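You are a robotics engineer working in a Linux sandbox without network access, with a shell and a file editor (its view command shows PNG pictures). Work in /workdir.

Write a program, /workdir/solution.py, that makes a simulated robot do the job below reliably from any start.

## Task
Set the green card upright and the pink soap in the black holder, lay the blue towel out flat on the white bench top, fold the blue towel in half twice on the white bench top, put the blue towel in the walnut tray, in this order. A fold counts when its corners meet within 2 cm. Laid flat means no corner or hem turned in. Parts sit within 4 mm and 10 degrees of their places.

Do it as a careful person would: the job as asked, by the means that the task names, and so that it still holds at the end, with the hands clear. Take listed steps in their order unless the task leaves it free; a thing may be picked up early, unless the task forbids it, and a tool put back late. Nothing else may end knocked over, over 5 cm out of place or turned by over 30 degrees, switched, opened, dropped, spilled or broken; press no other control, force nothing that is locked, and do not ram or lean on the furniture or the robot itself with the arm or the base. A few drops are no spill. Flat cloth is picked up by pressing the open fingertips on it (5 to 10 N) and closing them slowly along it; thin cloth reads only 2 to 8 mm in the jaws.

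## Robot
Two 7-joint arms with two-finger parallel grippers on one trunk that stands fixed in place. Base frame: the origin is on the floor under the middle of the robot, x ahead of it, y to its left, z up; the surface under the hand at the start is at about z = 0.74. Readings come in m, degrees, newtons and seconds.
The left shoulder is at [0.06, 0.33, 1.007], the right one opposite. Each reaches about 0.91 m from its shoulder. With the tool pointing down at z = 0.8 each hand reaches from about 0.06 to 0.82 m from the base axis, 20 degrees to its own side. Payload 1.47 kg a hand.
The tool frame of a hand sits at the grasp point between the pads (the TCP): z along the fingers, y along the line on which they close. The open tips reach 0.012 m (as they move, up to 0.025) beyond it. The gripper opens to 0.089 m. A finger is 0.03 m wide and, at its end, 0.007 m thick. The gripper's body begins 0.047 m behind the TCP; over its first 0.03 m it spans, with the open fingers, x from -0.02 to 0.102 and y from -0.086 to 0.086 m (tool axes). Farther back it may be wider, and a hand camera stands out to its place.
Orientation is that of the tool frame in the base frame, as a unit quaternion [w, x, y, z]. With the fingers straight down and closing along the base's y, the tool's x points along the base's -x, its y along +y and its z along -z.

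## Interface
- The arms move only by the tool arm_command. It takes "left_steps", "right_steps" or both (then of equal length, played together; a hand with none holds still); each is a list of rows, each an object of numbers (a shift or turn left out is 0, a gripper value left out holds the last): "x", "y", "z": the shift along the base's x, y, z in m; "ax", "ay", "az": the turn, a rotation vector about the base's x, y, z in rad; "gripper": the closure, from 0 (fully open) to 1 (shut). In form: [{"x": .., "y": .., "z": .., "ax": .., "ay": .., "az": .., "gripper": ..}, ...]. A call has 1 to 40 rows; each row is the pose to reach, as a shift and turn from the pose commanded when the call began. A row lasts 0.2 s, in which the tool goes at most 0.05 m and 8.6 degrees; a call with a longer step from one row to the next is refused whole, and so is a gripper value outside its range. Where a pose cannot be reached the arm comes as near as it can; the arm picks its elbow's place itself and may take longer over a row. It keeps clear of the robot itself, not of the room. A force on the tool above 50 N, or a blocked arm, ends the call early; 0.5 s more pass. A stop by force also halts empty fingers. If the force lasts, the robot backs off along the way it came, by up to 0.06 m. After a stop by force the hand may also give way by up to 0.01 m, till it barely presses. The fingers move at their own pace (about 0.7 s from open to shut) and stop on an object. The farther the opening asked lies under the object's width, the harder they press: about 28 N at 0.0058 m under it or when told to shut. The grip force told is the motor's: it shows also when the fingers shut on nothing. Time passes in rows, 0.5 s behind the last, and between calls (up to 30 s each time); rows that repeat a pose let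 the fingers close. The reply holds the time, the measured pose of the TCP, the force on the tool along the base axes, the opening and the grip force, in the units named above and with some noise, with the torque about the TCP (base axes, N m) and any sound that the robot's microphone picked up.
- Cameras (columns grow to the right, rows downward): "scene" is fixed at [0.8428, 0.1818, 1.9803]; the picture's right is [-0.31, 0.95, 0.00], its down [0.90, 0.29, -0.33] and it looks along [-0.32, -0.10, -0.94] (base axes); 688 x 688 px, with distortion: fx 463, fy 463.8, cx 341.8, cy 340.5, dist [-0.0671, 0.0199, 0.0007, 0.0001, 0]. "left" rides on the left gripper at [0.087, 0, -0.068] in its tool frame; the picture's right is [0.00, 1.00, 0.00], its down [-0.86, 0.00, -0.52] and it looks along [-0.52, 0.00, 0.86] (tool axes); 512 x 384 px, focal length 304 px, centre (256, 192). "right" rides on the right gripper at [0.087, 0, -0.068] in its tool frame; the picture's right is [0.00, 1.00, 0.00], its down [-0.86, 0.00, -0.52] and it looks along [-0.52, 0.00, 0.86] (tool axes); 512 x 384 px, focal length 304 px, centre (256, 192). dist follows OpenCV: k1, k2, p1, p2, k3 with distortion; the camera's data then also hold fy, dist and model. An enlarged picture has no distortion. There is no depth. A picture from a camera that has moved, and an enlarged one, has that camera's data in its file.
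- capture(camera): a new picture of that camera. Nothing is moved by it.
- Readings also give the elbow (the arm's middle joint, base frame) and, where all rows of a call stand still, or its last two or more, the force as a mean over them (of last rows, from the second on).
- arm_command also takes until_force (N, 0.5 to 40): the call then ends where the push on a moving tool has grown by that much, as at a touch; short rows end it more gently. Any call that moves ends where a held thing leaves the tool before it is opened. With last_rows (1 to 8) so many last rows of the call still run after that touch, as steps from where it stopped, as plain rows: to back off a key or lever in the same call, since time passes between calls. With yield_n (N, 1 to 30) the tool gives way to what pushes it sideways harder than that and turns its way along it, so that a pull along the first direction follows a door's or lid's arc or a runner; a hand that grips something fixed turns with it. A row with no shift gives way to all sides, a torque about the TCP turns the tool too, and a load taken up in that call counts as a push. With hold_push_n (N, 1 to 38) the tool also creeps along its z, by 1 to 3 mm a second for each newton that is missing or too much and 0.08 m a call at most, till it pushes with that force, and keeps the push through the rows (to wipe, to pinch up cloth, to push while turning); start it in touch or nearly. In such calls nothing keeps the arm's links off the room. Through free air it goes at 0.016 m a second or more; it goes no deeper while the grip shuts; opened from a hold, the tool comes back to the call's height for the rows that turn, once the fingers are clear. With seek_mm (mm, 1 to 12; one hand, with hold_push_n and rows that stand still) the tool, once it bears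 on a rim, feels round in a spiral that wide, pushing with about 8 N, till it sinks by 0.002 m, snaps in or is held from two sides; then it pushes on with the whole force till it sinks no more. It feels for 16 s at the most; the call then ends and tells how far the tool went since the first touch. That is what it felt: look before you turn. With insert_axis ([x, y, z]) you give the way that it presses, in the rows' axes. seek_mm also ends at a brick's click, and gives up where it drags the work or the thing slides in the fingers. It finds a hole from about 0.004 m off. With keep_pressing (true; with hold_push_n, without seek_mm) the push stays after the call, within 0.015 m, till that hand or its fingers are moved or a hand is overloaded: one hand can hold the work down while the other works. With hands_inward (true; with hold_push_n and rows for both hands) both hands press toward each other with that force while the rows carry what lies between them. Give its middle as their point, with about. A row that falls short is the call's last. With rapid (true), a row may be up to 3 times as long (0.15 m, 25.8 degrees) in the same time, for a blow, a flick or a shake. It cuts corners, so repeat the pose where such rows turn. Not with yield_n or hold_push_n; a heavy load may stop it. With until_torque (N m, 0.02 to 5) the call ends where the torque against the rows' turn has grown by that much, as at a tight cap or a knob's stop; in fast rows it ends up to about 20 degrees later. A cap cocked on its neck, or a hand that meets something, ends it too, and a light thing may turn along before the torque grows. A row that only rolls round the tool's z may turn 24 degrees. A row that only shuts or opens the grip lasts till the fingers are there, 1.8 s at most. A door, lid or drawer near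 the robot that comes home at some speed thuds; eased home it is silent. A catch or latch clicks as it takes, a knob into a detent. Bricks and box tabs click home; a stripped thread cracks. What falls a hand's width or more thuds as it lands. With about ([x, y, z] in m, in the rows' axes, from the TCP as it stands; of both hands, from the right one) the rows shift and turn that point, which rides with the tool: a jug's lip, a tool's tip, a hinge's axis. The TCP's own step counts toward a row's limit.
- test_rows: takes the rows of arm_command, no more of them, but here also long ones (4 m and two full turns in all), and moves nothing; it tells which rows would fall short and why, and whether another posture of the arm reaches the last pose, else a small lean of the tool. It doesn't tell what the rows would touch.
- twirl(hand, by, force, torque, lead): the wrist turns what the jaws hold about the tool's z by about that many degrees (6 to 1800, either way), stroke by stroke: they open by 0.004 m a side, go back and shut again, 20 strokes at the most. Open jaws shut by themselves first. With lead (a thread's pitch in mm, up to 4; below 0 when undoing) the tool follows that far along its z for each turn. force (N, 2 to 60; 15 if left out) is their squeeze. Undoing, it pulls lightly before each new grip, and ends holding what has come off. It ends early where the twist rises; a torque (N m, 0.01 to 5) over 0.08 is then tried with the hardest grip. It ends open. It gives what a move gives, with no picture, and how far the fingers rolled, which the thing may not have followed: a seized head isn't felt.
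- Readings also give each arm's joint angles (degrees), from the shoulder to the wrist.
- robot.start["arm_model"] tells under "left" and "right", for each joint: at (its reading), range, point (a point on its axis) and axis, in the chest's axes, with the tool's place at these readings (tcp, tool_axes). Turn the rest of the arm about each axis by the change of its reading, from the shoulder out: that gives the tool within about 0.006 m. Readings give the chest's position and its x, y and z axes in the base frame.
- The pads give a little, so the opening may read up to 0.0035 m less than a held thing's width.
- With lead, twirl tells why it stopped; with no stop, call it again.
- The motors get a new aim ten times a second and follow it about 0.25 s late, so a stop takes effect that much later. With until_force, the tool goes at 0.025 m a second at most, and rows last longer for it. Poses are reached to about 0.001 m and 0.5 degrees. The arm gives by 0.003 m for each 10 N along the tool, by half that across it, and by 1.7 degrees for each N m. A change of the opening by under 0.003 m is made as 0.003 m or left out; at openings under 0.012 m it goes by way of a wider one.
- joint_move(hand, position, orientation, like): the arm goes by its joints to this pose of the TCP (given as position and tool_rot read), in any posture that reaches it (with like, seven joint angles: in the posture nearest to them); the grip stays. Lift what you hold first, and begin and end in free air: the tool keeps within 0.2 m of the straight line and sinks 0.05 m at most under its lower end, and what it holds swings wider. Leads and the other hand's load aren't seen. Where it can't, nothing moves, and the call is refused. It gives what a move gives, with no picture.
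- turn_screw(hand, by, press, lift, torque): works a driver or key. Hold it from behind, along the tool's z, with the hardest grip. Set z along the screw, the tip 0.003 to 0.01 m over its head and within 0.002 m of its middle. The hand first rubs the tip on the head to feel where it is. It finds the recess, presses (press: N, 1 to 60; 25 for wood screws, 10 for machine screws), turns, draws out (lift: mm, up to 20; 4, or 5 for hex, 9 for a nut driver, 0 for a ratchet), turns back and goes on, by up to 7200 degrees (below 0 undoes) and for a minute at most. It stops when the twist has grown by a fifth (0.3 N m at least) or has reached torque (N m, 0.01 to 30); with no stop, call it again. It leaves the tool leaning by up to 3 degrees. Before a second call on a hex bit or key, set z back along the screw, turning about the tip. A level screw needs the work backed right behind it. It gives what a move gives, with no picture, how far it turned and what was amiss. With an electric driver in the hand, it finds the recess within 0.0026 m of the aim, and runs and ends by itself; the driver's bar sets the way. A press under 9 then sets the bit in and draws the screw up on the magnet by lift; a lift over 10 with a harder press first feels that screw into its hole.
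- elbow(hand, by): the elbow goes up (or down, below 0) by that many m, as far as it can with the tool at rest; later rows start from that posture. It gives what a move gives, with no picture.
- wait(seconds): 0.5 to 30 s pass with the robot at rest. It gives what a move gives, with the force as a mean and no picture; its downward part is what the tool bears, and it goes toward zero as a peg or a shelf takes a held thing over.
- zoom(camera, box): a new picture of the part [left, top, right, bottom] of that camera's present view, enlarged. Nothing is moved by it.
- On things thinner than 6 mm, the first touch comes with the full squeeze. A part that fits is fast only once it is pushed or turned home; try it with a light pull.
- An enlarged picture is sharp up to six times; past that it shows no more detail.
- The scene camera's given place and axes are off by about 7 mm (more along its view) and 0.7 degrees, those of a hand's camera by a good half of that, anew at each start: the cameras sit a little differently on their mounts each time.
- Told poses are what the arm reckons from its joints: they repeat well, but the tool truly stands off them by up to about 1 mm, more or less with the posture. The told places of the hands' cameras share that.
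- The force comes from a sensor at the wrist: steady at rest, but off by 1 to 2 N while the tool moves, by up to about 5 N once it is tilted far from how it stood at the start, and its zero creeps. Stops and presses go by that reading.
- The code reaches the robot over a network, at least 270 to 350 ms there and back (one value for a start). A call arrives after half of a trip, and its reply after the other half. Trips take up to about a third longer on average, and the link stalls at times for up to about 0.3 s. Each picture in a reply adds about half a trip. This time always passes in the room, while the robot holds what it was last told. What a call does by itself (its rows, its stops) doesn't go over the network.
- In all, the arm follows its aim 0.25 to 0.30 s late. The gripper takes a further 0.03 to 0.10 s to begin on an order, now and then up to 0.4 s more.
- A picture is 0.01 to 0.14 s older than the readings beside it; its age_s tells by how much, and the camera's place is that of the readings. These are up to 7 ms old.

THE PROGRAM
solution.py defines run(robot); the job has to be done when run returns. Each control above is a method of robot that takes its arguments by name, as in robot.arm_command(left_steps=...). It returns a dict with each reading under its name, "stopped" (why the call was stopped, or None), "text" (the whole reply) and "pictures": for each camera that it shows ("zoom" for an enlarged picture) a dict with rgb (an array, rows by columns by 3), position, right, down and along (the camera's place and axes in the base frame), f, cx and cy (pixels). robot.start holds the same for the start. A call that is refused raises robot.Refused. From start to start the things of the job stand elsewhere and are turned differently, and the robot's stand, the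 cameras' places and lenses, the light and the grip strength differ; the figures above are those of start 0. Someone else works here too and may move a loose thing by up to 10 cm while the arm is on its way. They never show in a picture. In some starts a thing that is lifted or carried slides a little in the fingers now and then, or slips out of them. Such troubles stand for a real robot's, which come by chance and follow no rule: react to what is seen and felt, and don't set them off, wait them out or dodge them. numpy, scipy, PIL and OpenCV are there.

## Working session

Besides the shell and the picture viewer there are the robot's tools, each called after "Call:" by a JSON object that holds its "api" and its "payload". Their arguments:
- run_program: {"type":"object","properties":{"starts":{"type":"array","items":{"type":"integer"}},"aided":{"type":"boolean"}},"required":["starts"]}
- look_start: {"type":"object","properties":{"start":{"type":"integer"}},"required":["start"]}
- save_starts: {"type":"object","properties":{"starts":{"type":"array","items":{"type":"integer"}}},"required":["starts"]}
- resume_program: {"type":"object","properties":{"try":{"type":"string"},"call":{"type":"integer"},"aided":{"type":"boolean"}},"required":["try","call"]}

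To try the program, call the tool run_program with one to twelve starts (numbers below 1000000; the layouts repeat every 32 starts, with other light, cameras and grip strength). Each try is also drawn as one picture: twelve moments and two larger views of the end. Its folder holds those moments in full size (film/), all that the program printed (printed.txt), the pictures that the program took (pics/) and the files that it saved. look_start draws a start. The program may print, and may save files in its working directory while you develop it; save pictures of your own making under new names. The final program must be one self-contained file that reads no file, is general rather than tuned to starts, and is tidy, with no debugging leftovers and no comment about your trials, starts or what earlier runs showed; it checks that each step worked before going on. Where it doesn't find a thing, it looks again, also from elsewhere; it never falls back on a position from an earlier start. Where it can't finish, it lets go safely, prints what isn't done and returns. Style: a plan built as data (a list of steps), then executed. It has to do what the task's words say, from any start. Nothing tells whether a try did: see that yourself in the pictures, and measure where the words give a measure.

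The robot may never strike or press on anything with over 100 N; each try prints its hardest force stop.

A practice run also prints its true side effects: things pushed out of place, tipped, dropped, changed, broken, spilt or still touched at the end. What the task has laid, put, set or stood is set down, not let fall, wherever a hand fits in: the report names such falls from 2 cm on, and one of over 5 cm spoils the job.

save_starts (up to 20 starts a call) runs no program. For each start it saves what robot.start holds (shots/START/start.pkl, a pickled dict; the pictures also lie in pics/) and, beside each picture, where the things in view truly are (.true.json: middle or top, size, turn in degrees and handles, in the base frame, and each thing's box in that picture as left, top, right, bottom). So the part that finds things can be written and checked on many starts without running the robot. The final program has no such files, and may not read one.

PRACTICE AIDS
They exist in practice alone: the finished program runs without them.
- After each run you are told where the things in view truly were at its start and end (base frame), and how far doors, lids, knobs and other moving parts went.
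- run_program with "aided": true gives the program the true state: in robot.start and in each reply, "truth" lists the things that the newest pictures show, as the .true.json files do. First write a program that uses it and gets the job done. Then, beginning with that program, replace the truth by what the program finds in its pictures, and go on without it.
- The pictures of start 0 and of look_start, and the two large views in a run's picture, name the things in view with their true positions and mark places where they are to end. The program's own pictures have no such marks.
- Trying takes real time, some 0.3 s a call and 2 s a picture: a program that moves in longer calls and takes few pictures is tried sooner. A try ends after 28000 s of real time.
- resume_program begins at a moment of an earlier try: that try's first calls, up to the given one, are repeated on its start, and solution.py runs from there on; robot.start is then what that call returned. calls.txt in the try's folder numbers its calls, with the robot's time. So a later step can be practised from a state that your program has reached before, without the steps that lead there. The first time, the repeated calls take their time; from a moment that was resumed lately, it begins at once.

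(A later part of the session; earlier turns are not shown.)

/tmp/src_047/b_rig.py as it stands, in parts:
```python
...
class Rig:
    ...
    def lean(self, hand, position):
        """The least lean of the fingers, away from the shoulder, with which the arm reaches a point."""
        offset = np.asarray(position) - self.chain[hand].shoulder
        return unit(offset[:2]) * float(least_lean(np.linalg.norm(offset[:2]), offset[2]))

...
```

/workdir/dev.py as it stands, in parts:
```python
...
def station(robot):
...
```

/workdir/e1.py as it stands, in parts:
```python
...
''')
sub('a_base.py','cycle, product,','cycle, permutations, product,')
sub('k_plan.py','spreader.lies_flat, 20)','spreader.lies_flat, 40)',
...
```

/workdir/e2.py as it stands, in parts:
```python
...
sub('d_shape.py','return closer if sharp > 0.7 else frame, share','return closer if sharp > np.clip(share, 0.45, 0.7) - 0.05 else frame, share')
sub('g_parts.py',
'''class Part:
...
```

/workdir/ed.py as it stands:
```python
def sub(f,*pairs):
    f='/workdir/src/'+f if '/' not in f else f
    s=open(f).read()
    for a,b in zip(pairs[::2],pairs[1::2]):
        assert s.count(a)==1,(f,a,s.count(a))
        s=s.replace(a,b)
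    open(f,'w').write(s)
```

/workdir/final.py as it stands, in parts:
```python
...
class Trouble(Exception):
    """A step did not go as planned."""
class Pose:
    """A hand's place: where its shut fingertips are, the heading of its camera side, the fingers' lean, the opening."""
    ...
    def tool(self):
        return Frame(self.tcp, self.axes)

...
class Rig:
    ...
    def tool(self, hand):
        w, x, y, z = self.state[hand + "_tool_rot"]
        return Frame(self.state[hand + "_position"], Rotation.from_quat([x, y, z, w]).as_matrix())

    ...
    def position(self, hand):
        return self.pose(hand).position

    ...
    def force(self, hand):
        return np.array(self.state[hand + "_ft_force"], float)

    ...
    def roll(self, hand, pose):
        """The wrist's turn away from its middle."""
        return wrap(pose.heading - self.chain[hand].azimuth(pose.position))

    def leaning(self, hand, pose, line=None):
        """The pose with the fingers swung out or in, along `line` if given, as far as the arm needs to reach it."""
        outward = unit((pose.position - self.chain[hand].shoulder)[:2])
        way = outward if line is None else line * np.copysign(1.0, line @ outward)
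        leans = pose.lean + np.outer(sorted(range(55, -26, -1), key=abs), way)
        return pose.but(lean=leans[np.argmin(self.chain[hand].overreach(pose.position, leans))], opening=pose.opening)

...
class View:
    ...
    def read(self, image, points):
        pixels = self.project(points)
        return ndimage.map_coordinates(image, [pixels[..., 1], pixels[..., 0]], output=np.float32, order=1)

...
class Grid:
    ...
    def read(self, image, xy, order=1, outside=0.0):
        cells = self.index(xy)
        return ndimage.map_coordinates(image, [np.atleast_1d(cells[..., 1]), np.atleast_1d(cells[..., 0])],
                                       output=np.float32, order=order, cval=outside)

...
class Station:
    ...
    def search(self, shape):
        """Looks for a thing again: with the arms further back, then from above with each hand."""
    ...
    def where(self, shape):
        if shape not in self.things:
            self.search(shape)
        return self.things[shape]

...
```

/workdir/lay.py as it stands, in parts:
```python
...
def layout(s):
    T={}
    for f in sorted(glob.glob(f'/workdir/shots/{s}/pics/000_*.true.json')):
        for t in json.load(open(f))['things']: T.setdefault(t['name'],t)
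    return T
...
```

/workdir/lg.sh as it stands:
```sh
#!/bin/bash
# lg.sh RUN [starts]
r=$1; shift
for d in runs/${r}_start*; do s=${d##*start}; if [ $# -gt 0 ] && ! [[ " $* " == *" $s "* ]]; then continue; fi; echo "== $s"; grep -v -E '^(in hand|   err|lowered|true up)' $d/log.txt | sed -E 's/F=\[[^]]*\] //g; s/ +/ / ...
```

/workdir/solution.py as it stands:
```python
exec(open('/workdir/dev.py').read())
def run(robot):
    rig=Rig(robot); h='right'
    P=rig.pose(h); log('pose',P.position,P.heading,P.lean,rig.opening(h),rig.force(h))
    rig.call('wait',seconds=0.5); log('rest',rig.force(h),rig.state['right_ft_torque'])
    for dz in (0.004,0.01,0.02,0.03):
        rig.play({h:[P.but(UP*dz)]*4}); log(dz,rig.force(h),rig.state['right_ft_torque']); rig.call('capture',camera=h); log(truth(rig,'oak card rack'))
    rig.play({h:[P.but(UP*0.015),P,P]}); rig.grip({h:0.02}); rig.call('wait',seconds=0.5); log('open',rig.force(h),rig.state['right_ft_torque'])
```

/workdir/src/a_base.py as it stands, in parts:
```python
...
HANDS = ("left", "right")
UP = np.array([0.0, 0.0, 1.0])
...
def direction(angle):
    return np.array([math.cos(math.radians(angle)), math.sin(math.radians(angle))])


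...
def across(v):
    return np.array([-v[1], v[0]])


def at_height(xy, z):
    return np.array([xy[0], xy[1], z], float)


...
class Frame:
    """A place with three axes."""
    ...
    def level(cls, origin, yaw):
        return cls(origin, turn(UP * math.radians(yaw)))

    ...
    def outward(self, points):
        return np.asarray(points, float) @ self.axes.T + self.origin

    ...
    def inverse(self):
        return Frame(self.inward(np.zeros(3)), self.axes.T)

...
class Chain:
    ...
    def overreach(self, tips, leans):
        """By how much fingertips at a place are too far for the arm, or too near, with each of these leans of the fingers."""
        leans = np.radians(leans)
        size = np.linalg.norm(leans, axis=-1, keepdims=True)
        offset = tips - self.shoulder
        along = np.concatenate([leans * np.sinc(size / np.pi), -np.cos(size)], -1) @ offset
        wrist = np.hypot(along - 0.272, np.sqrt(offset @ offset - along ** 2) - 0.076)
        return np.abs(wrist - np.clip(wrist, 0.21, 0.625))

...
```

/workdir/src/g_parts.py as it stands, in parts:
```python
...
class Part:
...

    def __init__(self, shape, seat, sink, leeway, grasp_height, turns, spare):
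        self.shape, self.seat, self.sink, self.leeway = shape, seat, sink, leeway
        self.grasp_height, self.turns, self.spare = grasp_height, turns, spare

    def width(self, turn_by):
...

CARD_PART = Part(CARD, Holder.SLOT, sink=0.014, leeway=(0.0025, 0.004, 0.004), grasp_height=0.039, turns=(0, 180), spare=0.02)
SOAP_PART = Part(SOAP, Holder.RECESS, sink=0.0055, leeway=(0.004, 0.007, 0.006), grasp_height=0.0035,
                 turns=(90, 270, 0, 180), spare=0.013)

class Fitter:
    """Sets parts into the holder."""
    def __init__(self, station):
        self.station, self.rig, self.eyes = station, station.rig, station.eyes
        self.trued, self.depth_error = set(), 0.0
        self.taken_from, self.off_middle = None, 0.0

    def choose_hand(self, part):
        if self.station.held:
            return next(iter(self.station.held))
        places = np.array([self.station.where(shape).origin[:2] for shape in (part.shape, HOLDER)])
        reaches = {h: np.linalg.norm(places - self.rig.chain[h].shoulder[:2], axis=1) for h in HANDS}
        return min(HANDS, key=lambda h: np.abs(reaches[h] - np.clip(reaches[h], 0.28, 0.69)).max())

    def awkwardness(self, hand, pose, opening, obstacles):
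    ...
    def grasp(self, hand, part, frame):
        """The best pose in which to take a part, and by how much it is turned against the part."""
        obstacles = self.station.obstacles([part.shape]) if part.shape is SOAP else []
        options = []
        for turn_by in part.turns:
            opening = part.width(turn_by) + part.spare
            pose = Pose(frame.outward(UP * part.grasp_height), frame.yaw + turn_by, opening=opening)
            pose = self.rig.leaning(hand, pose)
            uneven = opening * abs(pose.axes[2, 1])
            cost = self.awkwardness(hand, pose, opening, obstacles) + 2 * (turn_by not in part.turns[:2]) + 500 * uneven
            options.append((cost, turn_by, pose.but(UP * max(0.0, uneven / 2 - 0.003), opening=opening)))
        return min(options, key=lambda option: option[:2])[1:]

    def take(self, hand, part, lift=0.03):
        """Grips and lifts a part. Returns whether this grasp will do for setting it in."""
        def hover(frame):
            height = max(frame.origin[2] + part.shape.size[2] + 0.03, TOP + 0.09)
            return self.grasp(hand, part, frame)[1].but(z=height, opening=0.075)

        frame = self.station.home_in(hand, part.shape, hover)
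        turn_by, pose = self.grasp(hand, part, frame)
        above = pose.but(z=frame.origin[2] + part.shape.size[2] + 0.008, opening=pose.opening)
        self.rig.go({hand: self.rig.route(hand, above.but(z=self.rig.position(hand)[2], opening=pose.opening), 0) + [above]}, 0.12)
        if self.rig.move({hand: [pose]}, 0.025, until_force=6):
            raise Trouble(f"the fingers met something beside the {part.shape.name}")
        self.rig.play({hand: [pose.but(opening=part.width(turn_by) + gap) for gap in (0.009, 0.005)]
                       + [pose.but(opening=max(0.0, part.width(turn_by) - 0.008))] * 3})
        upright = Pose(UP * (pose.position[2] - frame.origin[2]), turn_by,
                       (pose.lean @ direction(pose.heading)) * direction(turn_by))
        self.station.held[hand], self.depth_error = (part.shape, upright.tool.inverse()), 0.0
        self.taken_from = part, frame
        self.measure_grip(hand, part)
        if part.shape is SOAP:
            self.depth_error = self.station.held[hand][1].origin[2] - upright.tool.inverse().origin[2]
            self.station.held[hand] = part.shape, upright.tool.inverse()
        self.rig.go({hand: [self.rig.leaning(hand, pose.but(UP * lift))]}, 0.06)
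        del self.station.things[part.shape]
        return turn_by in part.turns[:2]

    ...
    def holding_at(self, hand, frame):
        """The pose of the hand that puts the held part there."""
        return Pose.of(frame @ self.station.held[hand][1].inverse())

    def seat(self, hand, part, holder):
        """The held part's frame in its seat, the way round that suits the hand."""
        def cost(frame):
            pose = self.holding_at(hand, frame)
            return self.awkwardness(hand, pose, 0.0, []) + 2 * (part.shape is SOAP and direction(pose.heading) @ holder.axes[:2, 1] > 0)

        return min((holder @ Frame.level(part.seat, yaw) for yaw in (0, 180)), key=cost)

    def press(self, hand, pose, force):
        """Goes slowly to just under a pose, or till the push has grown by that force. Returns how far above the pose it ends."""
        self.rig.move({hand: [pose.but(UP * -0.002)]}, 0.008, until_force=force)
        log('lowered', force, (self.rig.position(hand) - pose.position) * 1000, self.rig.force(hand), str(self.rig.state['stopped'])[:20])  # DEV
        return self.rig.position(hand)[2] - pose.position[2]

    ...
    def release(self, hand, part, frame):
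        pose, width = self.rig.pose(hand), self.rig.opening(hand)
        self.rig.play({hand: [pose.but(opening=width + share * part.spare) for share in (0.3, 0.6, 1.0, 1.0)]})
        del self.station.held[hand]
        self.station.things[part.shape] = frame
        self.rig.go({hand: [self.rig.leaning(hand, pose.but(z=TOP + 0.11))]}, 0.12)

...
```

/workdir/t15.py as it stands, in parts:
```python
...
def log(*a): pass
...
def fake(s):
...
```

```bash
cd /workdir; cat runs/135_start34*/log.txt | cut -c1-250 | grep -v TEXT
```

```text
pose [0.5647 0.2407 0.7871] 92.85807047933007 [ 9.338  10.1493] 0.0019 [-0.2  0.5  0.6]
rest [-0.3  0.2  0.8] [0.05, 0.16, 0.01]
0.004 [-0.1  0.  -2.2] [-0.02, 0.09, 0.0]
{'name': 'oak card rack', 'centre': [0.612, 0.244, 0.756], 'size': [0.104, 0.124, 0.022], 'yaw': -88.0, 'tilt': 3, 'foot_top_z': [0.742, 0.771]}
0.01 [ 0.  -0.1 -2. ] [0.0, 0.12, 0.01]
{'name': 'oak card rack', 'centre': [0.612, 0.244, 0.763], 'size': [0.104, 0.124, 0.022], 'yaw': -88.0, 'tilt': 2, 'foot_top_z': [0.749, 0.777]}
0.02 [-0.3  0.  -2. ] [-0.01, 0.06, 0.0]
{'name': 'oak card rack', 'centre': [0.612, 0.243, 0.772], 'size': [0.104, 0.124, 0.022], 'yaw': -88.0, 'tilt': 2, 'foot_top_z': [0.759, 0.785]}
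0.03 [-0.7 -0.2 -2. ] [0.03, 0.01, 0.0]
{'name': 'oak card rack', 'centre': [0.613, 0.244, 0.781], 'size': [0.104, 0.124, 0.022], 'yaw': -88.0, 'tilt': 1, 'foot_top_z': [0.768, 0.793]}
open [-0.2  0.1  0.1] [0.0, -0.02, 0.01]
```

```bash
cd /workdir; python3 - <<'E'
from ed import sub
sub('a_base.py','np.clip(wrist, 0.21, 0.625)','np.clip(wrist, 0.165, 0.625)')
sub('g_parts.py','''    def __init__(self, shape, seat, sink, leeway, grasp_height, turns, spare):
        self.shape, self.seat, self.sink, self.leeway = shape, seat, sink, leeway
        self.grasp_height, self.turns, self.spare = grasp_height, turns, spare
''','''    def __init__(self, shape, seat, sink, leeway, grasp_height, turns, spare, slant):
        self.shape, self.seat, self.sink, self.leeway = shape, seat, sink, leeway
        self.grasp_height, self.turns, self.spare, self.slant = grasp_height, turns, spare, slant
''','''leeway=(0.0025, 0.004, 0.004), grasp_height=0.039, turns=(0, 180), spare=0.02)''','''leeway=(0.0025, 0.004, 0.004), grasp_height=0.039,
                 turns=(0, 180), spare=0.02, slant=4.5)''',
'''spare=0.013)''','''spare=0.013, slant=30.0)''',
'''        places = np.array([self.station.where(shape).origin[:2] for shape in (part.shape, HOLDER)])
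        reaches = {h: np.linalg.norm(places - self.rig.chain[h].shoulder[:2], axis=1) for h in HANDS}
        return min(HANDS, key=lambda h: np.abs(reaches[h] - np.clip(reaches[h], 0.28, 0.69)).max())
''','''        places = [self.station.where(shape).outward(UP * part.grasp_height) for shape in (part.shape, HOLDER)]
        return min(HANDS, key=lambda h: max(self.rig.chain[h].overreach(place, np.zeros(2)) for place in places))
''','''            pose = self.rig.leaning(hand, pose)
            uneven''','''            line = direction(pose.heading)
            slant = np.clip(self.rig.leaning(hand, pose).lean @ across(line), -part.slant, part.slant)
            pose = self.rig.leaning(hand, pose.but(lean=slant * across(line), opening=opening), line)
            uneven''',
'''        turn_by, pose = self.grasp(hand, part, frame)
        above''','''        (turn_by, pose), unloaded = self.grasp(hand, part, frame), self.rig.force(hand)[2]
        above''',
'''        self.rig.go({hand: [self.rig.leaning(hand, pose.but(UP * lift))]}, 0.06)
''','''        self.rig.go({hand: [pose.but(UP * min(lift, 0.016))] + [self.rig.leaning(hand, pose.but(UP * lift))] * 3}, 0.06)
        log('  load', part.shape.name, round(unloaded - self.rig.force(hand)[2], 1), 'lean', pose.lean.round(), hand)  # DEV
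        if unloaded - self.rig.force(hand)[2] > 1.5 and part.shape is CARD:
            self.press(hand, pose, 3.5)
            self.release(hand, part, frame)
            raise Trouble("the card does not come free of what it stands in")
''')
E
cat > t41.py <<'E'
exec(open('/workdir/t15.py').read().split("if __name__")[0])
for s in range(32):
    st=fake(s); rig=st.rig; T=layout(s); F=Fitter(st); out=[]
    for part in (CARD_PART,SOAP_PART):
        t=T[part.shape.name]; st.things[part.shape]=Frame.level(at_height(t['centre'],st.LEVELS[part.shape]),t['yaw'])
    for part in (CARD_PART,SOAP_PART):
        h=F.choose_hand(part); frame=st.things[part.shape]; turn_by,pose=F.grasp(h,part,frame)
        upright = Pose(UP * (pose.position[2] - frame.origin[2]), turn_by,(pose.lean @ direction(pose.heading)) * direction(turn_by))
        st.held[h]=(part.shape,upright.tool.inverse()); seat=F.holding_at(h,F.seat(h,part,st.things[HOLDER])); del st.held[h]
        out.append('%s t%3d along %3.0f across %3.0f over %2.0f seat over %2.0f roll %4.0f'%(h[0],turn_by,pose.lean@direction(pose.heading),pose.lean@across(direction(pose.heading)),1000*rig.chain[h].overreach(pose.position,pose.lean),1000*rig.chain[h].overreach(seat.position,seat.lean),rig.roll(h,seat)))
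    print(s,' | '.join(out))
E
python3 t41.py
```

```text
0 l t180 along   0 across   0 over  0 seat over  0 roll   44 | l t 90 along   0 across   0 over  0 seat over  0 roll  -42
1 l t180 along   0 across   0 over  0 seat over  0 roll   45 | l t270 along   0 across   0 over  0 seat over  0 roll  -38
2 l t  0 along   0 across   0 over  0 seat over 22 roll   -6 | l t 90 along   0 across   0 over  0 seat over 22 roll   71
3 l t  0 along   0 across   0 over  0 seat over  0 roll   82 | l t 90 along   0 across   0 over  0 seat over  0 roll  -10
4 l t  0 along   0 across   0 over  0 seat over  0 roll   26 | l t270 along   0 across   0 over  0 seat over  0 roll  107
5 l t180 along   0 across   0 over  0 seat over  0 roll   58 | l t270 along   0 across   0 over  0 seat over  0 roll  -28
6 l t180 along   0 across   0 over  0 seat over  0 roll  -51 | l t270 along   0 across   0 over  0 seat over  0 roll -138
7 l t180 along   0 across   0 over  0 seat over  0 roll  -31 | l t 90 along   0 across   0 over  0 seat over  0 roll -116
8 l t180 along   0 across   0 over  0 seat over  0 roll   60 | l t 90 along   0 across   0 over  0 seat over  0 roll  146
9 l t180 along   7 across  -4 over  0 seat over  0 roll   58 | l t270 along   0 across   0 over  0 seat over  0 roll  145
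10 l t  0 along   0 across   0 over  0 seat over  0 roll   29 | l t 90 along   0 across   0 over  0 seat over  0 roll  -53
11 l t180 along   0 across   0 over  0 seat over  0 roll  -41 | l t 90 along   0 across   0 over  0 seat over  0 roll   44
12 l t  0 along   0 across   0 over  0 seat over  0 roll  -84 | l t 90 along   0 across   0 over  0 seat over  0 roll    7
13 l t180 along   0 across   0 over  0 seat over  0 roll  -56 | l t 90 along   0 across   0 over  0 seat over  0 roll   30
14 l t180 along   0 across   0 over  0 seat over  0 roll   50 | l t270 along   0 across   0 over  0 seat over  0 roll  -36
15 l t  0 along   0 across   0 over  0 seat over  0 roll  -48 | l t 90 along   0 across   0 over  0 seat over  0 roll   36
16 l t180 along   0 across   0 over  0 seat over  0 roll   10 | l t270 along   0 across   0 over  0 seat over  0 roll   95
17 l t180 along   0 across   0 over  0 seat over  0 roll  -58 | l t 90 along   0 across   0 over  0 seat over  0 roll   29
18 l t180 along   0 across   0 over  0 seat over  0 roll   15 | l t270 along   0 across   0 over  0 seat over  0 roll  -66
19 l t  0 along   0 across   0 over  0 seat over  0 roll  -51 | r t270 along   0 across   0 over  0 seat over  0 roll  -52
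20 l t  0 along   0 across   0 over  0 seat over  0 roll  -19 | l t 90 along   0 across   0 over  0 seat over  0 roll -103
21 l t180 along   0 across   0 over  0 seat over  0 roll  -89 | l t 90 along   0 across   0 over  0 seat over  0 roll    1
22 l t180 along   0 across   0 over  0 seat over  0 roll   50 | l t 90 along   0 across   0 over  0 seat over  0 roll  -35
23 l t180 along   0 across   0 over  0 seat over  0 roll  -70 | l t270 along   0 across   0 over  0 seat over  0 roll   18
24 l t180 along   0 across   0 over  0 seat over  0 roll    6 | l t 90 along   0 across   0 over  0 seat over  0 roll   89
25 l t  0 along   0 across   0 over  0 seat over  0 roll   -3 | l t 90 along   0 across   0 over  0 seat over  0 roll  -85
26 l t  0 along   0 across   0 over  0 seat over  0 roll   56 | r t270 along   0 across   0 over  0 seat over 12 roll   71
27 l t  0 along   0 across   0 over  0 seat over  0 roll   73 | l t270 along   0 across   0 over  0 seat over  0 roll  161
28 l t  0 along   0 across   0 over  0 seat over  0 roll  -28 | l t 90 along   0 across   0 over  0 seat over  0 roll   56
29 r t  0 along   0 across   0 over  0 seat over  0 roll  -82 | l t270 along   0 across  -1 over  0 seat over  0 roll   85
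30 l t  0 along   0 across   0 over  0 seat over  0 roll    1 | l t 90 along   0 across   0 over  0 seat over  0 roll  -84
31 l t  0 along   0 across   0 over  0 seat over  0 roll   86 | l t 90 along   0 across   0 over  0 seat over  0 roll   -4
```

```bash
cd /workdir; cat src/e_outline.py; cat t31.py t32.py | head -80; ls runs/*/l_*.pkl | wc -l
```

```text
# ---------------------------------------------------------------- the towel's silhouette

LENGTH, WIDTH = 0.44, 0.295


class Corner:
    """A corner of a silhouette, with the straight edges that leave it."""

    def __init__(self, tip, edges, lengths=(0.1, 0.1), blunt=0.0):
        self.tip, self.edges = np.array(tip, float), np.array(edges, float)
        self.lengths, self.blunt, self.covered = np.array(lengths), blunt, 0.0
        self.inward = unit(self.edges.sum(0))
        self.angle = math.degrees(math.acos(np.clip(self.edges[0] @ self.edges[1], -1.0, 1.0)))

    def moved(self, shift):
        return Corner(self.tip + shift, self.edges)

    @property
    def doubt(self):
        """Near 0 for a free corner of the cloth itself; above 2 for what is more likely made by a fold."""
        return (((self.angle - 90) / 11) ** 2 + (max(self.blunt - 0.002, 0) / 0.002) ** 2
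                + np.sum(np.maximum(0.045 - self.lengths, 0) / 0.012) + self.covered)


class Outline:
    """The silhouette of the blue cloth, seen from above."""

    STEP = 0.002

    def __init__(self, view, centre, half, z=TOP + 0.005):
        self.grid = grid = Grid(np.asarray(centre)[:2] - half, np.asarray(centre)[:2] + half, max(0.001, half / 280))
        blue, seen = grid.from_above(view, z, blueness(view))
        self.seen = seen & (grid.from_above(view, z, view.clear)[0] > 0)
        self.light = np.log(grid.from_above(view, z, view.colour[..., 2])[0] + 1.0)
        labels, count = ndimage.label(ndimage.binary_opening((cv2.GaussianBlur(blue, (0, 0), 0.7) > 0.5) & seen))
        sizes = np.bincount(labels.ravel(), minlength=2)[1:]
        self.mask = ndimage.binary_fill_holes(labels == np.argmax(sizes) + 1)
        self.area = self.mask.sum() * grid.cell ** 2
        self.points = grid.places(self.mask)[::7]
        self.border = self.trace() if self.area > 4e-4 else np.zeros((0, 2))

    def trace(self):
        contour = max(cv2.findContours(self.mask.astype(np.uint8), cv2.RETR_EXTERNAL, cv2.CHAIN_APPROX_NONE)[0], key=len)
        line = self.grid.place(contour[::1 if cv2.contourArea(contour, True) > 0 else -1, 0])
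        line = ndimage.gaussian_filter1d(line, 1.0, axis=0, mode="wrap")
        run = np.r_[0.0, np.cumsum(np.linalg.norm(np.diff(line, axis=0), axis=1))]
        return np.column_stack([np.interp(np.arange(0.0, run[-1], self.STEP), run, part) for part in line.T])

    @cached_property
    def known(self):
        """Which points of the border are the cloth's edge, and not that of something in front."""
        clear = ndimage.binary_erosion(self.seen, iterations=4).astype(np.float32)
        return self.grid.read(clear, self.border, order=0) > 0.5

    def edge(self, index, sense):
        """The straight stretch of border that leaves a point: a point on it, its direction and its length."""
        order = (index + sense * np.arange(2, min(250, len(self.border) // 2))) % len(self.border)
        points, count = self.border[order], 5
        while count < len(points) and self.known[order[count]]:
            chord = points[count] - points[0]
            if np.abs((points[:count] - points[0]) @ across(unit(chord))).max() > 0.0008 + 0.03 * np.linalg.norm(chord):
                break
            count += 1
        near = points[:min(max(count - 2, 4), 22)]
        way = np.linalg.svd(near - near.mean(0))[2][0]
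        return near.mean(0), way * np.sign(way @ (near[-1] - near[0])), (count + 1) * self.STEP

    def sheet(self, yaw):
        """The silhouette's four extreme corners, near left, near right, far right and far left as seen along `yaw`."""
        way = direction(yaw + wrap(cv2.minAreaRect(self.border.astype(np.float32))[2] - yaw, 90))
        tips = [self.border[np.argmax(self.border @ (x * way + y * across(way)))] for x, y in ((-1, 1), (-1, -1), (1, -1), (1, 1))]
        return [Corner(tip, (unit(tips[i - 3] - tip), unit(tips[i - 1] - tip))) for i, tip in enumerate(tips)]

    def steepness(self, blur):
        """By what share the brightness changes in a millimetre; it is high where one layer ends on another."""
        return ndimage.gaussian_gradient_magnitude(self.light, blur / self.grid.cell) * 0.001 / self.grid.cell

    @property
    def plain(self):
        """Whether no edge of a turned corner or a pleat runs across the top."""
        inner = ndimage.distance_transform_edt(self.mask) * self.grid.cell > 0.036
        return inner.any() and np.percentile(self.steepness(0.0012)[inner & self.seen], 99.5) < 0.03

    def layers(self, inward):
        """At the open corner of a pile: the tip of the top layer, and the tips that stand out furthest."""
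        reach = round(0.055 / self.grid.cell)
        cells = np.dstack(np.mgrid[-reach:reach + 1, -reach:reach + 1][::-1])
        depth = np.linalg.norm(cells, axis=2)
        wedge = ((cells @ inward >= 0.8 * depth) & (depth <= reach)).astype(np.float32)
        steep = self.steepness(0.0008)
        labels = ndimage.label(~self.mask | (steep > max(0.035, 4 * np.median(steep[self.mask]))), np.ones((3, 3)))[0]
        rough = ((labels > 0) & (np.bincount(labels.ravel())[labels] > 12)).astype(np.float32)
        smooth = self.grid.places(self.mask & (cv2.filter2D(rough, -1, wedge, borderType=cv2.BORDER_CONSTANT) < 3.5))
        if not len(smooth):
            raise Trouble("the top layer of the towel is not smooth")
        outer = [self.border[np.argmin(self.border @ direction(angle_of(inward) + swing))] for swing in (-25, 0, 25)]
        return smooth[np.argmin(smooth @ inward)], np.array(outer)

    @cached_property
    def corners(self):
        """The outward corners, the likeliest to be the cloth's own first."""
        if len(self.border) < 40:
            return []
        before, after = self.border - np.roll(self.border, 5, 0), np.roll(self.border, -5, 0) - self.border
        bend = np.degrees(np.arctan2(before[:, 0] * after[:, 1] - before[:, 1] * after[:, 0], np.sum(before * after, 1)))
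        inner = ndimage.binary_erosion(self.mask, iterations=round(0.006 / self.grid.cell))
        places, steep = self.grid.places(inner), self.steepness(0.0015)[inner]
        found = []
        for index in np.flatnonzero((bend > 40) & (bend == ndimage.maximum_filter1d(bend, 11, mode="wrap"))):
            if not self.known[(index + np.arange(-5, 6)) % len(bend)].all():
                continue
            (a, first, reach), (b, second, other_reach) = self.edge(index, 1), self.edge(index, -1)
            if abs(first @ second) > 0.87:
                continue
            tip = a + first * np.linalg.solve(np.column_stack([first, -second]), b - a)[0]
            corner = Corner(tip, (first, second), (reach, other_reach), np.linalg.norm(self.border - tip, axis=1).min())
            near = np.linalg.norm(places - tip, axis=1) < 0.048
            corner.covered = min(3.0, 30 * np.mean(steep[near] > 0.03)) if near.any() else 3.0
            found.append(corner)
        return sorted(found, key=lambda corner: corner.doubt)
exec(open('/workdir/dev.py').read())
run='132_start10'
for n in (63,71,80,88,96):
    v=load(run,n)
    T=Frame.level((0.339,0.468,TOP),61)
    col=HOLDER.colour(v)
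    f0,s0=Shape.fit(HOLDER,v,T,col)
    f1,s1=HOLDER.FLOOR.fit(v,f0,v.shade,Shape.LEVEL[:5]+(0.01,))
    f2,s2=HOLDER.FLOOR.fit(v,T,v.shade,Shape.LEVEL[:5]+(0.01,))
    print(n,T.inward(f0.origin)*1000,round(s0,2),round(f0.yaw,2),T.inward(f1.origin)*1000,round(s1,2),round(f1.yaw,2),T.inward(f2.origin)*1000,round(s2,2),round(f2.yaw,2), v.read(v.shade,T.outward([Holder.RECESS])))
import pickle,numpy as np,cv2
from scipy import ndimage
D=pickle.load(open('v/folds.pkl','rb')); R=[]
for d in D:
    c=d['cell']; st=ndimage.gaussian_gradient_magnitude(d['light'],0.0012/c)*0.001/c
    inner=ndimage.distance_transform_edt(d['mask'])*c>0.028
    E=inner&(st>0.045); lab,n=ndimage.label(E,np.ones((3,3)))
    L=max([np.hypot(s[0].stop-s[0].start,s[1].stop-s[1].start)*c for s in ndimage.find_objects(lab)],default=0)
    im=np.ascontiguousarray(d['rgb'][...,::-1]); im=np.clip(im*(190/np.percentile(im,90)),0,255).astype(np.uint8); im[E]=(0,255,255)
    im=cv2.resize(im,(170,170),interpolation=cv2.INTER_AREA); cv2.putText(im,d['name'],(2,12),0,0.42,(0,0,255),1); cv2.putText(im,'%.0f %.0f'%(L*1000,np.percentile(st[inner],99.5)*1000),(2,165),0,0.45,(0,0,255),1); R.append((L+np.percentile(st[inner],99.5)/100,im))
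ims=[r[1] for r in sorted(R,key=lambda r:-r[0])][:55]
cv2.imwrite('v/a.png',np.vstack([np.hstack(ims[i:i+11]) for i in range(0,len(ims),11)]))
179
```

```bash
cd /workdir; W=190 ./lg.sh 132 6 7 19 | grep -v -E 'TEXT|survey|look|close|pinched|TRAIL|HELD|second |pair|stretched|plain' | head -150
```

```text
== 19
[0 rt0] CK 0 STEP 0 get ready
[22 rt24] CK 13 STEP 1 set the green card upright in the 
seated green card 0.9850746268656716 [ 1.5086 -1.0425 0.6062] 1.0843107258833464 -0.10036577831692739
[75 rt82] CK 42 STEP 2 set the pink soap in the black hol
seated pink soap 1.0 [ 0.1023 -5.9611 1.6444] 0.11905365776795873 0.06522508023567752
[137 rt146] CK 70 STEP 3 lay the blue towel out flat
 flat site 0.01 [ 0.53 -0.1 ] 0
 tray gap 0.053869709268953264
 wide right {'left': (np.float64(0.1), [0.54, -0.1], 170), 'right': (np.float64(0.2), [0.57, -0.03], -10)}
 raised left 0.016
 flat? [ 3. -94. -41. -29. -48. -78.] 0.985 1.004
 TRUE open 0.77 top 0.777
FAILED lay the blue towel out flat
[251 rt511] CK 115 STEP 3 lay the blue towel out flat
 flat site 0.0 [ 0.53 -0.1 ] 0
 tray gap 0.054015222413160695
 flat? [-1. 3. -6. 2. -3. 3.] 0.997 1.033
 TRUE open 1.0 top 0.75
[295 rt618] CK 133 STEP 4 fold the blue towel in half
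 pull -0.12 -0.0
 sides [296.7 216.4 293.6 215.4] filled 1.041 yaw -0 [ 0.511 -0.112]
[333 rt718] TRUE top-base L,R [[-2, 1], [2, 5]] z [20, 14, 3, 8] open 0.52
 layers 152 scene est [[-1, -6], [0, -5], [2, -3]] 6.1 | true [[2, 5]] SPREAD 5.4 top err [-6, -10]
 layers 153 scene est [[5, -6], [1, -2], [0, 0]] 8.0 | true [[-2, 1]] SPREAD 2.2 top err [-4, -10]
[333 rt721] CK 153 STEP 5 fold the blue towel in half again
 tray gap 0.04177570372960698
 raised left 0.008
 raised left 0.008
 raised left 0.008
 raised left 0.008
 raised left 0.008
 raised left 0.008
 raised left 0.008
 raised left 0.008
 raised left 0.008
 raised left 0.008
 raised left 0.008
 raised left 0.008
 raised left 0.008
 raised left 0.008
 raised left 0.008
 raised left 0.008
 raised left 0.008
 raised left 0.008
 raised left 0.008
 raised left 0.008
 OVER rel [[-3, 1], [0, -63], [0, -62]] z [3, 14, 59, 92] hands [[-21, -62], [-193, -70]] seen [-5.0, 3.0] base [620.0, 47.0] [0.0072, 0.0084]
 layers 169 right est [[10, 7], [8, 8], [0, 16]] 16.0 | true [[-2, 1], [-5, 4], [-3, -12]] SPREAD 16.1 top err [-4, 1]
 overhang 1.3
 layers 173 scene est [[6, 3], [-1, 13], [-1, 13]] 12.8 | true [[-2, 1], [-5, 4], [-3, -12]] SPREAD 16.1 top err [-4, -8]
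[373 rt803] lag 12.7 layers [[0, 0], [-2, 1], [-5, 4], [-3, -12]] z [3, 9, 15, 27] # [2, 1, 0, 3] SPREAD 16.1 open 0.27 top 0.778
 carrier [(np.float64(19.846552784619377), 'left', 180), (np.float64(16.383005711001157), 'right', 180)]
 layers 187 scene est [[5, 4], [-2, 14], [-2, 14]] 13.7 | true [[-3, 1], [-5, 4], [-2, -12]] SPREAD 16.3 top err [-4, -9]
[397 rt850] lag 13.5 layers [[0, 0], [-3, 1], [-5, 4], [-2, -12]] z [3, 9, 15, 26] # [2, 1, 0, 3] SPREAD 16.3 open 0.27 top 0.778
 sides [137.3 210.4 147.1 217.8] filled 1.099 yaw -0 [ 0.508 -0.114]
[397 rt855] TRUE layers [[0, 0], [-3, 1], [-5, 4], [-2, -12]] z [3, 9, 15, 26] # [2, 1, 0, 3] SPREAD 16.3 open 0.27 top 0.778
 layers 191 scene est [[5, 5], [-2, 14], [-2, 14]] 14.0 | true [[-3, 1], [-5, 4], [-2, -12]] SPREAD 16.3 top err [-4, -9]
[397 rt856] CK 191 STEP 6 put the blue towel in the walnut t
 carrier [(np.float64(615.1193597352329), 'left', 180), (np.float64(24.116555502866817), 'right', 180)]
 again walnut tray [-1. 0. 0.] False
 layers 205 scene est [[3, 0], [3, 0], [1, 1]] 3.0 | true [[-1, -2], [0, -1], [1, -11]] SPREAD 11.2 top err [-10, 2]
[426 rt929] tray lag 0.5 layers [[0, 0], [-1, -2], [0, -1], [1, -11]] z [8, 15, 21, 32] # [2, 1, 0, 3] SPREAD 11.2 open 0.26 top 0.786
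 again walnut tray [-1. -0. 0.] False
 over the rim -24.3
 sides [131.4 214.2 138.4 215.2] filled 1.118 yaw 22 [ 0.491 -0.479]
[426 rt938] TRUE layers [[0, 0], [-1, -2], [0, -1], [1, -11]] z [8, 15, 21, 32] # [2, 1, 0, 3] SPREAD 11.2 open 0.26 top 0.786
 layers 211 scene est [[3, 0], [3, 0], [2, 1]] 3.1 | true [[-1, -2], [0, -1], [1, -11]] SPREAD 11.2 top err [-10, 1]
[426 rt940] END []
== 6
[0 rt0] CK 0 STEP 0 get ready
[26 rt32] CK 13 STEP 1 set the green card upright in the 
seated green card 1.0 [-1.2229 -0.4405 -0.3606] 1.4200699592917805 -0.44201243741443363
[98 rt115] CK 52 STEP 2 set the pink soap in the black hol
seated pink soap 1.0 [ 0.0862 -0.6314 2.1597] 0.0489987508225937 -0.02378721796554828
[140 rt163] CK 73 STEP 3 lay the blue towel out flat
 flat site 0.11 [0.58 0.17] -10
 tray gap 0.05954726378054624
 wide left {'left': (np.float64(0.5), [0.61, 0.11], 20), 'right': (np.float64(0.0), [0.54, 0.26], 0)}
 flat? [-0. 7. -7. 0. -0. 2.] 0.988 1.038
 TRUE open 1.0 top 0.752
[278 rt589] CK 125 STEP 4 fold the blue towel in half
 pull -0.15 -0.012
 sides [292.4 213.4 290.8 216.7] filled 1.045 yaw -9 [0.539 0.167]
[316 rt686] TRUE top-base L,R [[-4, 4], [0, 4]] z [25, 8, 3, 11] open 0.52
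 layers 144 scene est [[4, -1], [4, -1], [5, 1]] 5.2 | true [[0, 4]] SPREAD 4.1 top err [2, -5]
 layers 145 scene est [[6, -6], [5, -4], [-1, 0]] 9.6 | true [[-4, 4]] SPREAD 5.0 top err [4, -4]
[316 rt689] CK 145 STEP 5 fold the blue towel in half again
 tray gap 0.04349841784194984
 OVER rel [[-4, 4], [-3, -67], [-1, -62]] z [3, 8, 66, 87] hands [[-24, -60], [-190, -62]] seen [-5.0, 4.0] base [662.0, 299.0] [0.0144, 0.0067]
 layers 161 left est [[12, 1], [5, 15], [3, 16]] 16.8 | true [[-4, 4], [-4, 8], [-6, -8]] SPREAD 16.5 top err [-4, 0]
 overhang 3.9
 layers 166 scene est [[8, 8], [4, 16], [2, 17]] 17.5 | true [[-3, 4], [-4, 9], [-6, -8]] SPREAD 16.5 top err [5, -5]
[362 rt788] lag 17.4 layers [[0, 0], [-3, 4], [-4, 9], [-6, -8]] z [3, 8, 14, 24] # [2, 1, 0, 3] SPREAD 16.5 open 0.27 top 0.786
 carrier [(np.float64(18.86183692792568), 'left', 180), (np.float64(258.0951089963827), 'right', 180)]
 layers 180 scene est [[9, 7], [4, 14], [2, 15]] 15.5 | true [[-4, 3], [-4, 7], [-6, -7]] SPREAD 13.6 top err [5, -5]
[389 rt851] lag 15.3 layers [[0, 0], [-4, 3], [-4, 7], [-6, -7]] z [3, 8, 14, 24] # [2, 1, 0, 3] SPREAD 13.6 open 0.26 top 0.783
 carrier [(np.float64(19.09408549621475), 'left', 180), (np.float64(42.58843108850174), 'right', 180)]
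 sides [138.8 208.7 141.6 211. ] filled 1.084 yaw -11 [0.529 0.092]
[421 rt921] TRUE layers [[0, 0], [-4, 2], [-4, 5], [-5, -5]] z [3, 8, 14, 24] # [2, 1, 0, 3] SPREAD 10.4 open 0.25 top 0.783
 layers 197 scene est [[7, 9], [7, 9], [1, 13]] 13.5 | true [[-4, 2], [-4, 5], [-5, -5]] SPREAD 10.4 top err [5, -6]
[421 rt922] CK 197 STEP 6 put the blue towel in the walnut t
 carrier [(np.float64(26.9804903599296), 'left', 180), (np.float64(24.413609454752102), 'right', 180)]
 again walnut tray [-0. 5. 0.] False
 layers 211 scene est [[6, 15], [5, 17], [5, 17]] 17.4 | true [[-4, 0], [-2, 1], [-6, -6]] SPREAD 8.1 top err [7, -8]
[450 rt995] tray lag 16.6 layers [[0, 0], [-4, 0], [-2, 1], [-6, -6]] z [8, 14, 20, 29] # [2, 1, 0, 3] SPREAD 8.1 open 0.25 top 0.789
 layers 213 left est [[14, 0], [13, 1], [7, 6]] 14.2 | true [[-4, 0], [-2, 1], [-6, -6]] SPREAD 8.1 top err [-5, -1]
 again walnut tray [-1. -0. 0.] False
 over the rim -24.0
 sides [135.1 215.5 143.1 197.8] filled 1.096 yaw -13 [ 0.487 -0.14 ]
[461 rt1012] TRUE layers [[0, 0], [-4, 0], [-2, 1], [-6, -6]] z [8, 14, 20, 29] # [2, 1, 0, 3] SPREAD 8.1 open 0.25 top 0.789
 layers 220 scene est [[7, 16], [7, 16], [6, 17]] 17.7 | true [[-4, 0], [-2, 1], [-6, -6]] SPREAD 8.1 top err [7, -8]
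FAILED put the blue towel in the walnut tray
 sides [137.4 216.6 142.7 197.7] filled 1.096 yaw -13 [ 0.486 -0.142]
[461 rt1015] TRUE layers [[0, 0], [-4, 0], [-2, 1], [-6, -6]] z [8, 14, 20, 29] # [2, 1, 0, 3] SPREAD 8.1 open 0.25 top 0.789
 layers 222 scene est [[6, 16], [5, 18], [5, 18]] 18.7 | true [[-4, 0], [-2, 1], [-6, -6]] SPREAD 8.1 top err [7, -11]
 sides [137.3 217.7 145.2 199.6] filled 1.093 yaw -14 [ 0.483 -0.146]
[461 rt1018] TRUE layers [[0, 0], [-4, 0], [-2, 1], [-6, -6]] z [8, 14, 20, 29] # [2, 1, 0, 3] SPREAD 8.1 open 0.25 top 0.789
 flat? [-155. -217. -149. -236. -269. -278.] 0.985 1.102
[461 rt1020] TRUE layers [[0, 0], [-4, 0], [-2, 1], [-6, -6]] z [8, 14, 20, 29] # [2, 1, 0, 3] SPREAD 8.1 open 0.25 top 0.789
[461 rt1020] CK 224 STEP 3 lay the blue towel out flat
 flat site 0.11 [0.58 0.18] -10
 tray gap 0.06006646000437712
 layers 226 scene est [[8, 15], [7, 17], [7, 17]] 18.4 | true [[-4, 0], [-2, 1], [-6, -6]] SPREAD 8.1 top err [6, -12]
 flat? [ -6. -56. -53. -91. -88. -68.] 0.985 1.107
 TRUE open 0.8 top 0.779
FAILED lay the blue towel out flat
[546 rt1219] CK 254 STEP 3 lay the blue towel out flat
 flat site 0.18 [0.54 0.19] -5
 tray gap 0.049236401137708004
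 flat? [-1. 1. -3. 3. 3. -2.] 0.997 1.025
 TRUE open 1.0 top 0.751
[590 rt1331] CK 272 STEP 4 fold the blue towel in half
 pull -0.12 0.0
 sides [293.7 216.2 291.9 217.6] filled 1.036 yaw -4 [0.528 0.18 ]
[628 rt1421] TRUE top-base L,R [[1, 1], [4, 4]] z [3, 7, 14, 10] open 0.51
 layers 291 scene est [[-4, -3], [0, -1], [1, 0]] 5.8 | true [[4, 4]] SPREAD 5.7 top err [5, -3]
 layers 292 scene est [[2, -1], [2, -1], [0, 0]] 1.9 | true [[1, 1]] SPREAD 1.4 top err [4, -5]
[628 rt1424] CK 292 STEP 5 fold the blue towel in half again
 tray gap 0.04524655146553548
 OVER rel [[1, 1], [-1, -68], [2, -69]] z [3, 10, 65, 74] hands [[-20, -63], [-186, -63]] seen [-0.0, 1.0] base [639.0, 325.0] [0.0125, 0.0064]
 layers 308 left est [[1, 13], [-1, 16], [-1, 16]] 16.3 | true [[1, 1], [2, 4], [3, -14]] SPREAD 18.0 top err [-3, 1]
 overhang 2.6
 layers 313 scene est [[-1, 18], [-1, 18], [-3, 19]] 19.0 | true [[1, 1], [2, 4], [3, -14]] SPREAD 18.0 top err [5, -5]
[678 rt1534] lag 18.8 layers [[0, 0], [1, 1], [2, 4], [3, -14]] z [3, 9, 19, 24] # [0, 3, 2, 1] SPREAD 18.0 open 0.27 top 0.782
 carrier [(np.float64(18.922345540641267), 'left', 180), (np.float64(234.99904570881847), 'right', 180)]
 layers 327 scene est [[0, 17], [-1, 19], [-1, 19]] 18.5 | true [[1, 1], [2, 3], [4, -14]] SPREAD 17.0 top err [4, -6]
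[704 rt1593] lag 18.5 layers [[0, 0], [1, 1], [2, 3], [4, -14]] z [3, 9, 18, 24] # [0, 3, 2, 1] SPREAD 17.0 open 0.25 top 0.779
 carrier [(np.float64(19.065621853340424), 'left', 180), (np.float64(65.44462156434909), 'right', 180)]
 sides [133.6 202. 137. 215.6] filled 1.095 yaw -14 [0.522 0.105]
```

```bash
cd /workdir; cat > t42.py <<'E'
import glob,re,ast,numpy as np
rows=[]
for f in sorted(glob.glob('runs/*/log.txt')):
    run=f.split('/')[1]
    if int(run[:3])<100: continue
    last=None; over=None
    for l in open(f):
        m=re.search(r'TRUE top-base L,R (\[\[.*?\]\]) z (\[.*?\])',l)
        if m: last=ast.literal_eval(m[1]); zz=ast.literal_eval(m[2]); over=None
        m=re.search(r'OVER rel (\[\[.*?\]\]).*(\[[0-9., ]*\])\s*$',l)
        if m: over=m[1],m[2]
        m=re.search(r'layers \d+ (left|right) est .* true (\[\[.*?\]\]) SPREAD ([0-9.]+)',l)
        if m and over and last:
            t=ast.literal_eval(m[2])
            if len(t)==3: rows.append((last[1][1],t[1][1]-t[2][1],run,last,zz,t,m[3],over[1]))
            over=None
for r in sorted(rows): print(*r)
E
python3 t42.py; grep -n "SKEW" -r src_v1 src_v2 | head; grep -l "SKEW" runs/*/solution.py | head -20
```

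```text
3 15 132_start31 [[-4, 1], [3, 3]] [16, 13, 3, 8] [[-3, 2], [-6, 17], [-6, 2]] 18.4 [0.0119, 0.0063]
4 16 132_start6 [[-4, 4], [0, 4]] [25, 8, 3, 11] [[-4, 4], [-4, 8], [-6, -8]] 16.5 [0.0144, 0.0067]
4 18 132_start10 [[-7, -3], [-2, 4]] [6, 3, 16, 18] [[-5, -2], [4, 11], [6, -7]] 18.1 [0.0109, 0.0112]
4 18 132_start6 [[1, 1], [4, 4]] [3, 7, 14, 10] [[1, 1], [2, 4], [3, -14]] 18.0 [0.0125, 0.0064]
5 16 132_start19 [[-2, 1], [2, 5]] [20, 14, 3, 8] [[-2, 1], [-5, 4], [-3, -12]] 16.1 [0.0072, 0.0084]
5 16 132_start27 [[-3, 3], [2, 5]] [4, 3, 13, 18] [[-3, 3], [-4, 32], [-7, 16]] 32.4 [0.0141, 0.0072]
5 16 132_start31 [[-4, 2], [3, 5]] [4, 10, 14, 9] [[-4, 3], [-9, 10], [-5, -6]] 16.5 [0.0077, 0.0088]
6 12 113_start6 [[-1, 2], [5, 6]] [13, 9, 3, 3] [[-1, 2], [-4, 23], [-4, 11]] 23.0 [0.0077, 0.0096]
6 18 112_start14 [[2, 5], [0, 6]] [12, 14, 4, 5] [[2, 4], [1, 9], [-4, -9]] 18.7 [0.012, 0.0087]
7 15 132_start10 [[-7, 2], [2, 7]] [15, 15, 4, 9] [[-7, 3], [5, -6], [3, -21]] 26.0 [0.0136, 0.01]
7 18 132_start28 [[-8, 1], [-1, 7]] [3, 3, 14, 15] [[-7, 0], [-1, 1], [2, -17]] 19.3 [0.0128, 0.01]
8 17 132_start7 [[1, 2], [4, 8]] [3, 7, 13, 11] [[0, 2], [10, 2], [8, -15]] 18.7 [0.0108, 0.0048]
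8 26 112_start3 [[-6, 3], [0, 8]] [3, 3, 14, 10] [[-6, 3], [1, 2], [2, -24]] 28.2 [0.0056, 0.0036]
src_v1/j_fold.py:10:    SKEW = 0.005              # the upper half is laid to the left by part of what the second crease takes up
src_v1/j_fold.py:69:            centre = (bases["left"].tip + bases["right"].tip) / 2 + self.SPRING[0] * across(side) + self.SKEW * side
src_v1/j_fold.py:70:            side = direction(angle_of(side) + math.degrees(self.SKEW / 0.2))
src_v2/j_fold.py:10:    SKEW = 0.005              # the upper half is laid to the left by part of what the second crease takes up
src_v2/j_fold.py:74:            centre = (bases["left"].tip + bases["right"].tip) / 2 + self.SPRING[0] * across(side) + self.SKEW * side
src_v2/j_fold.py:75:            side = direction(angle_of(side) + math.degrees(self.SKEW / 0.2))
runs/122_start100/solution.py
runs/122_start101/solution.py
```

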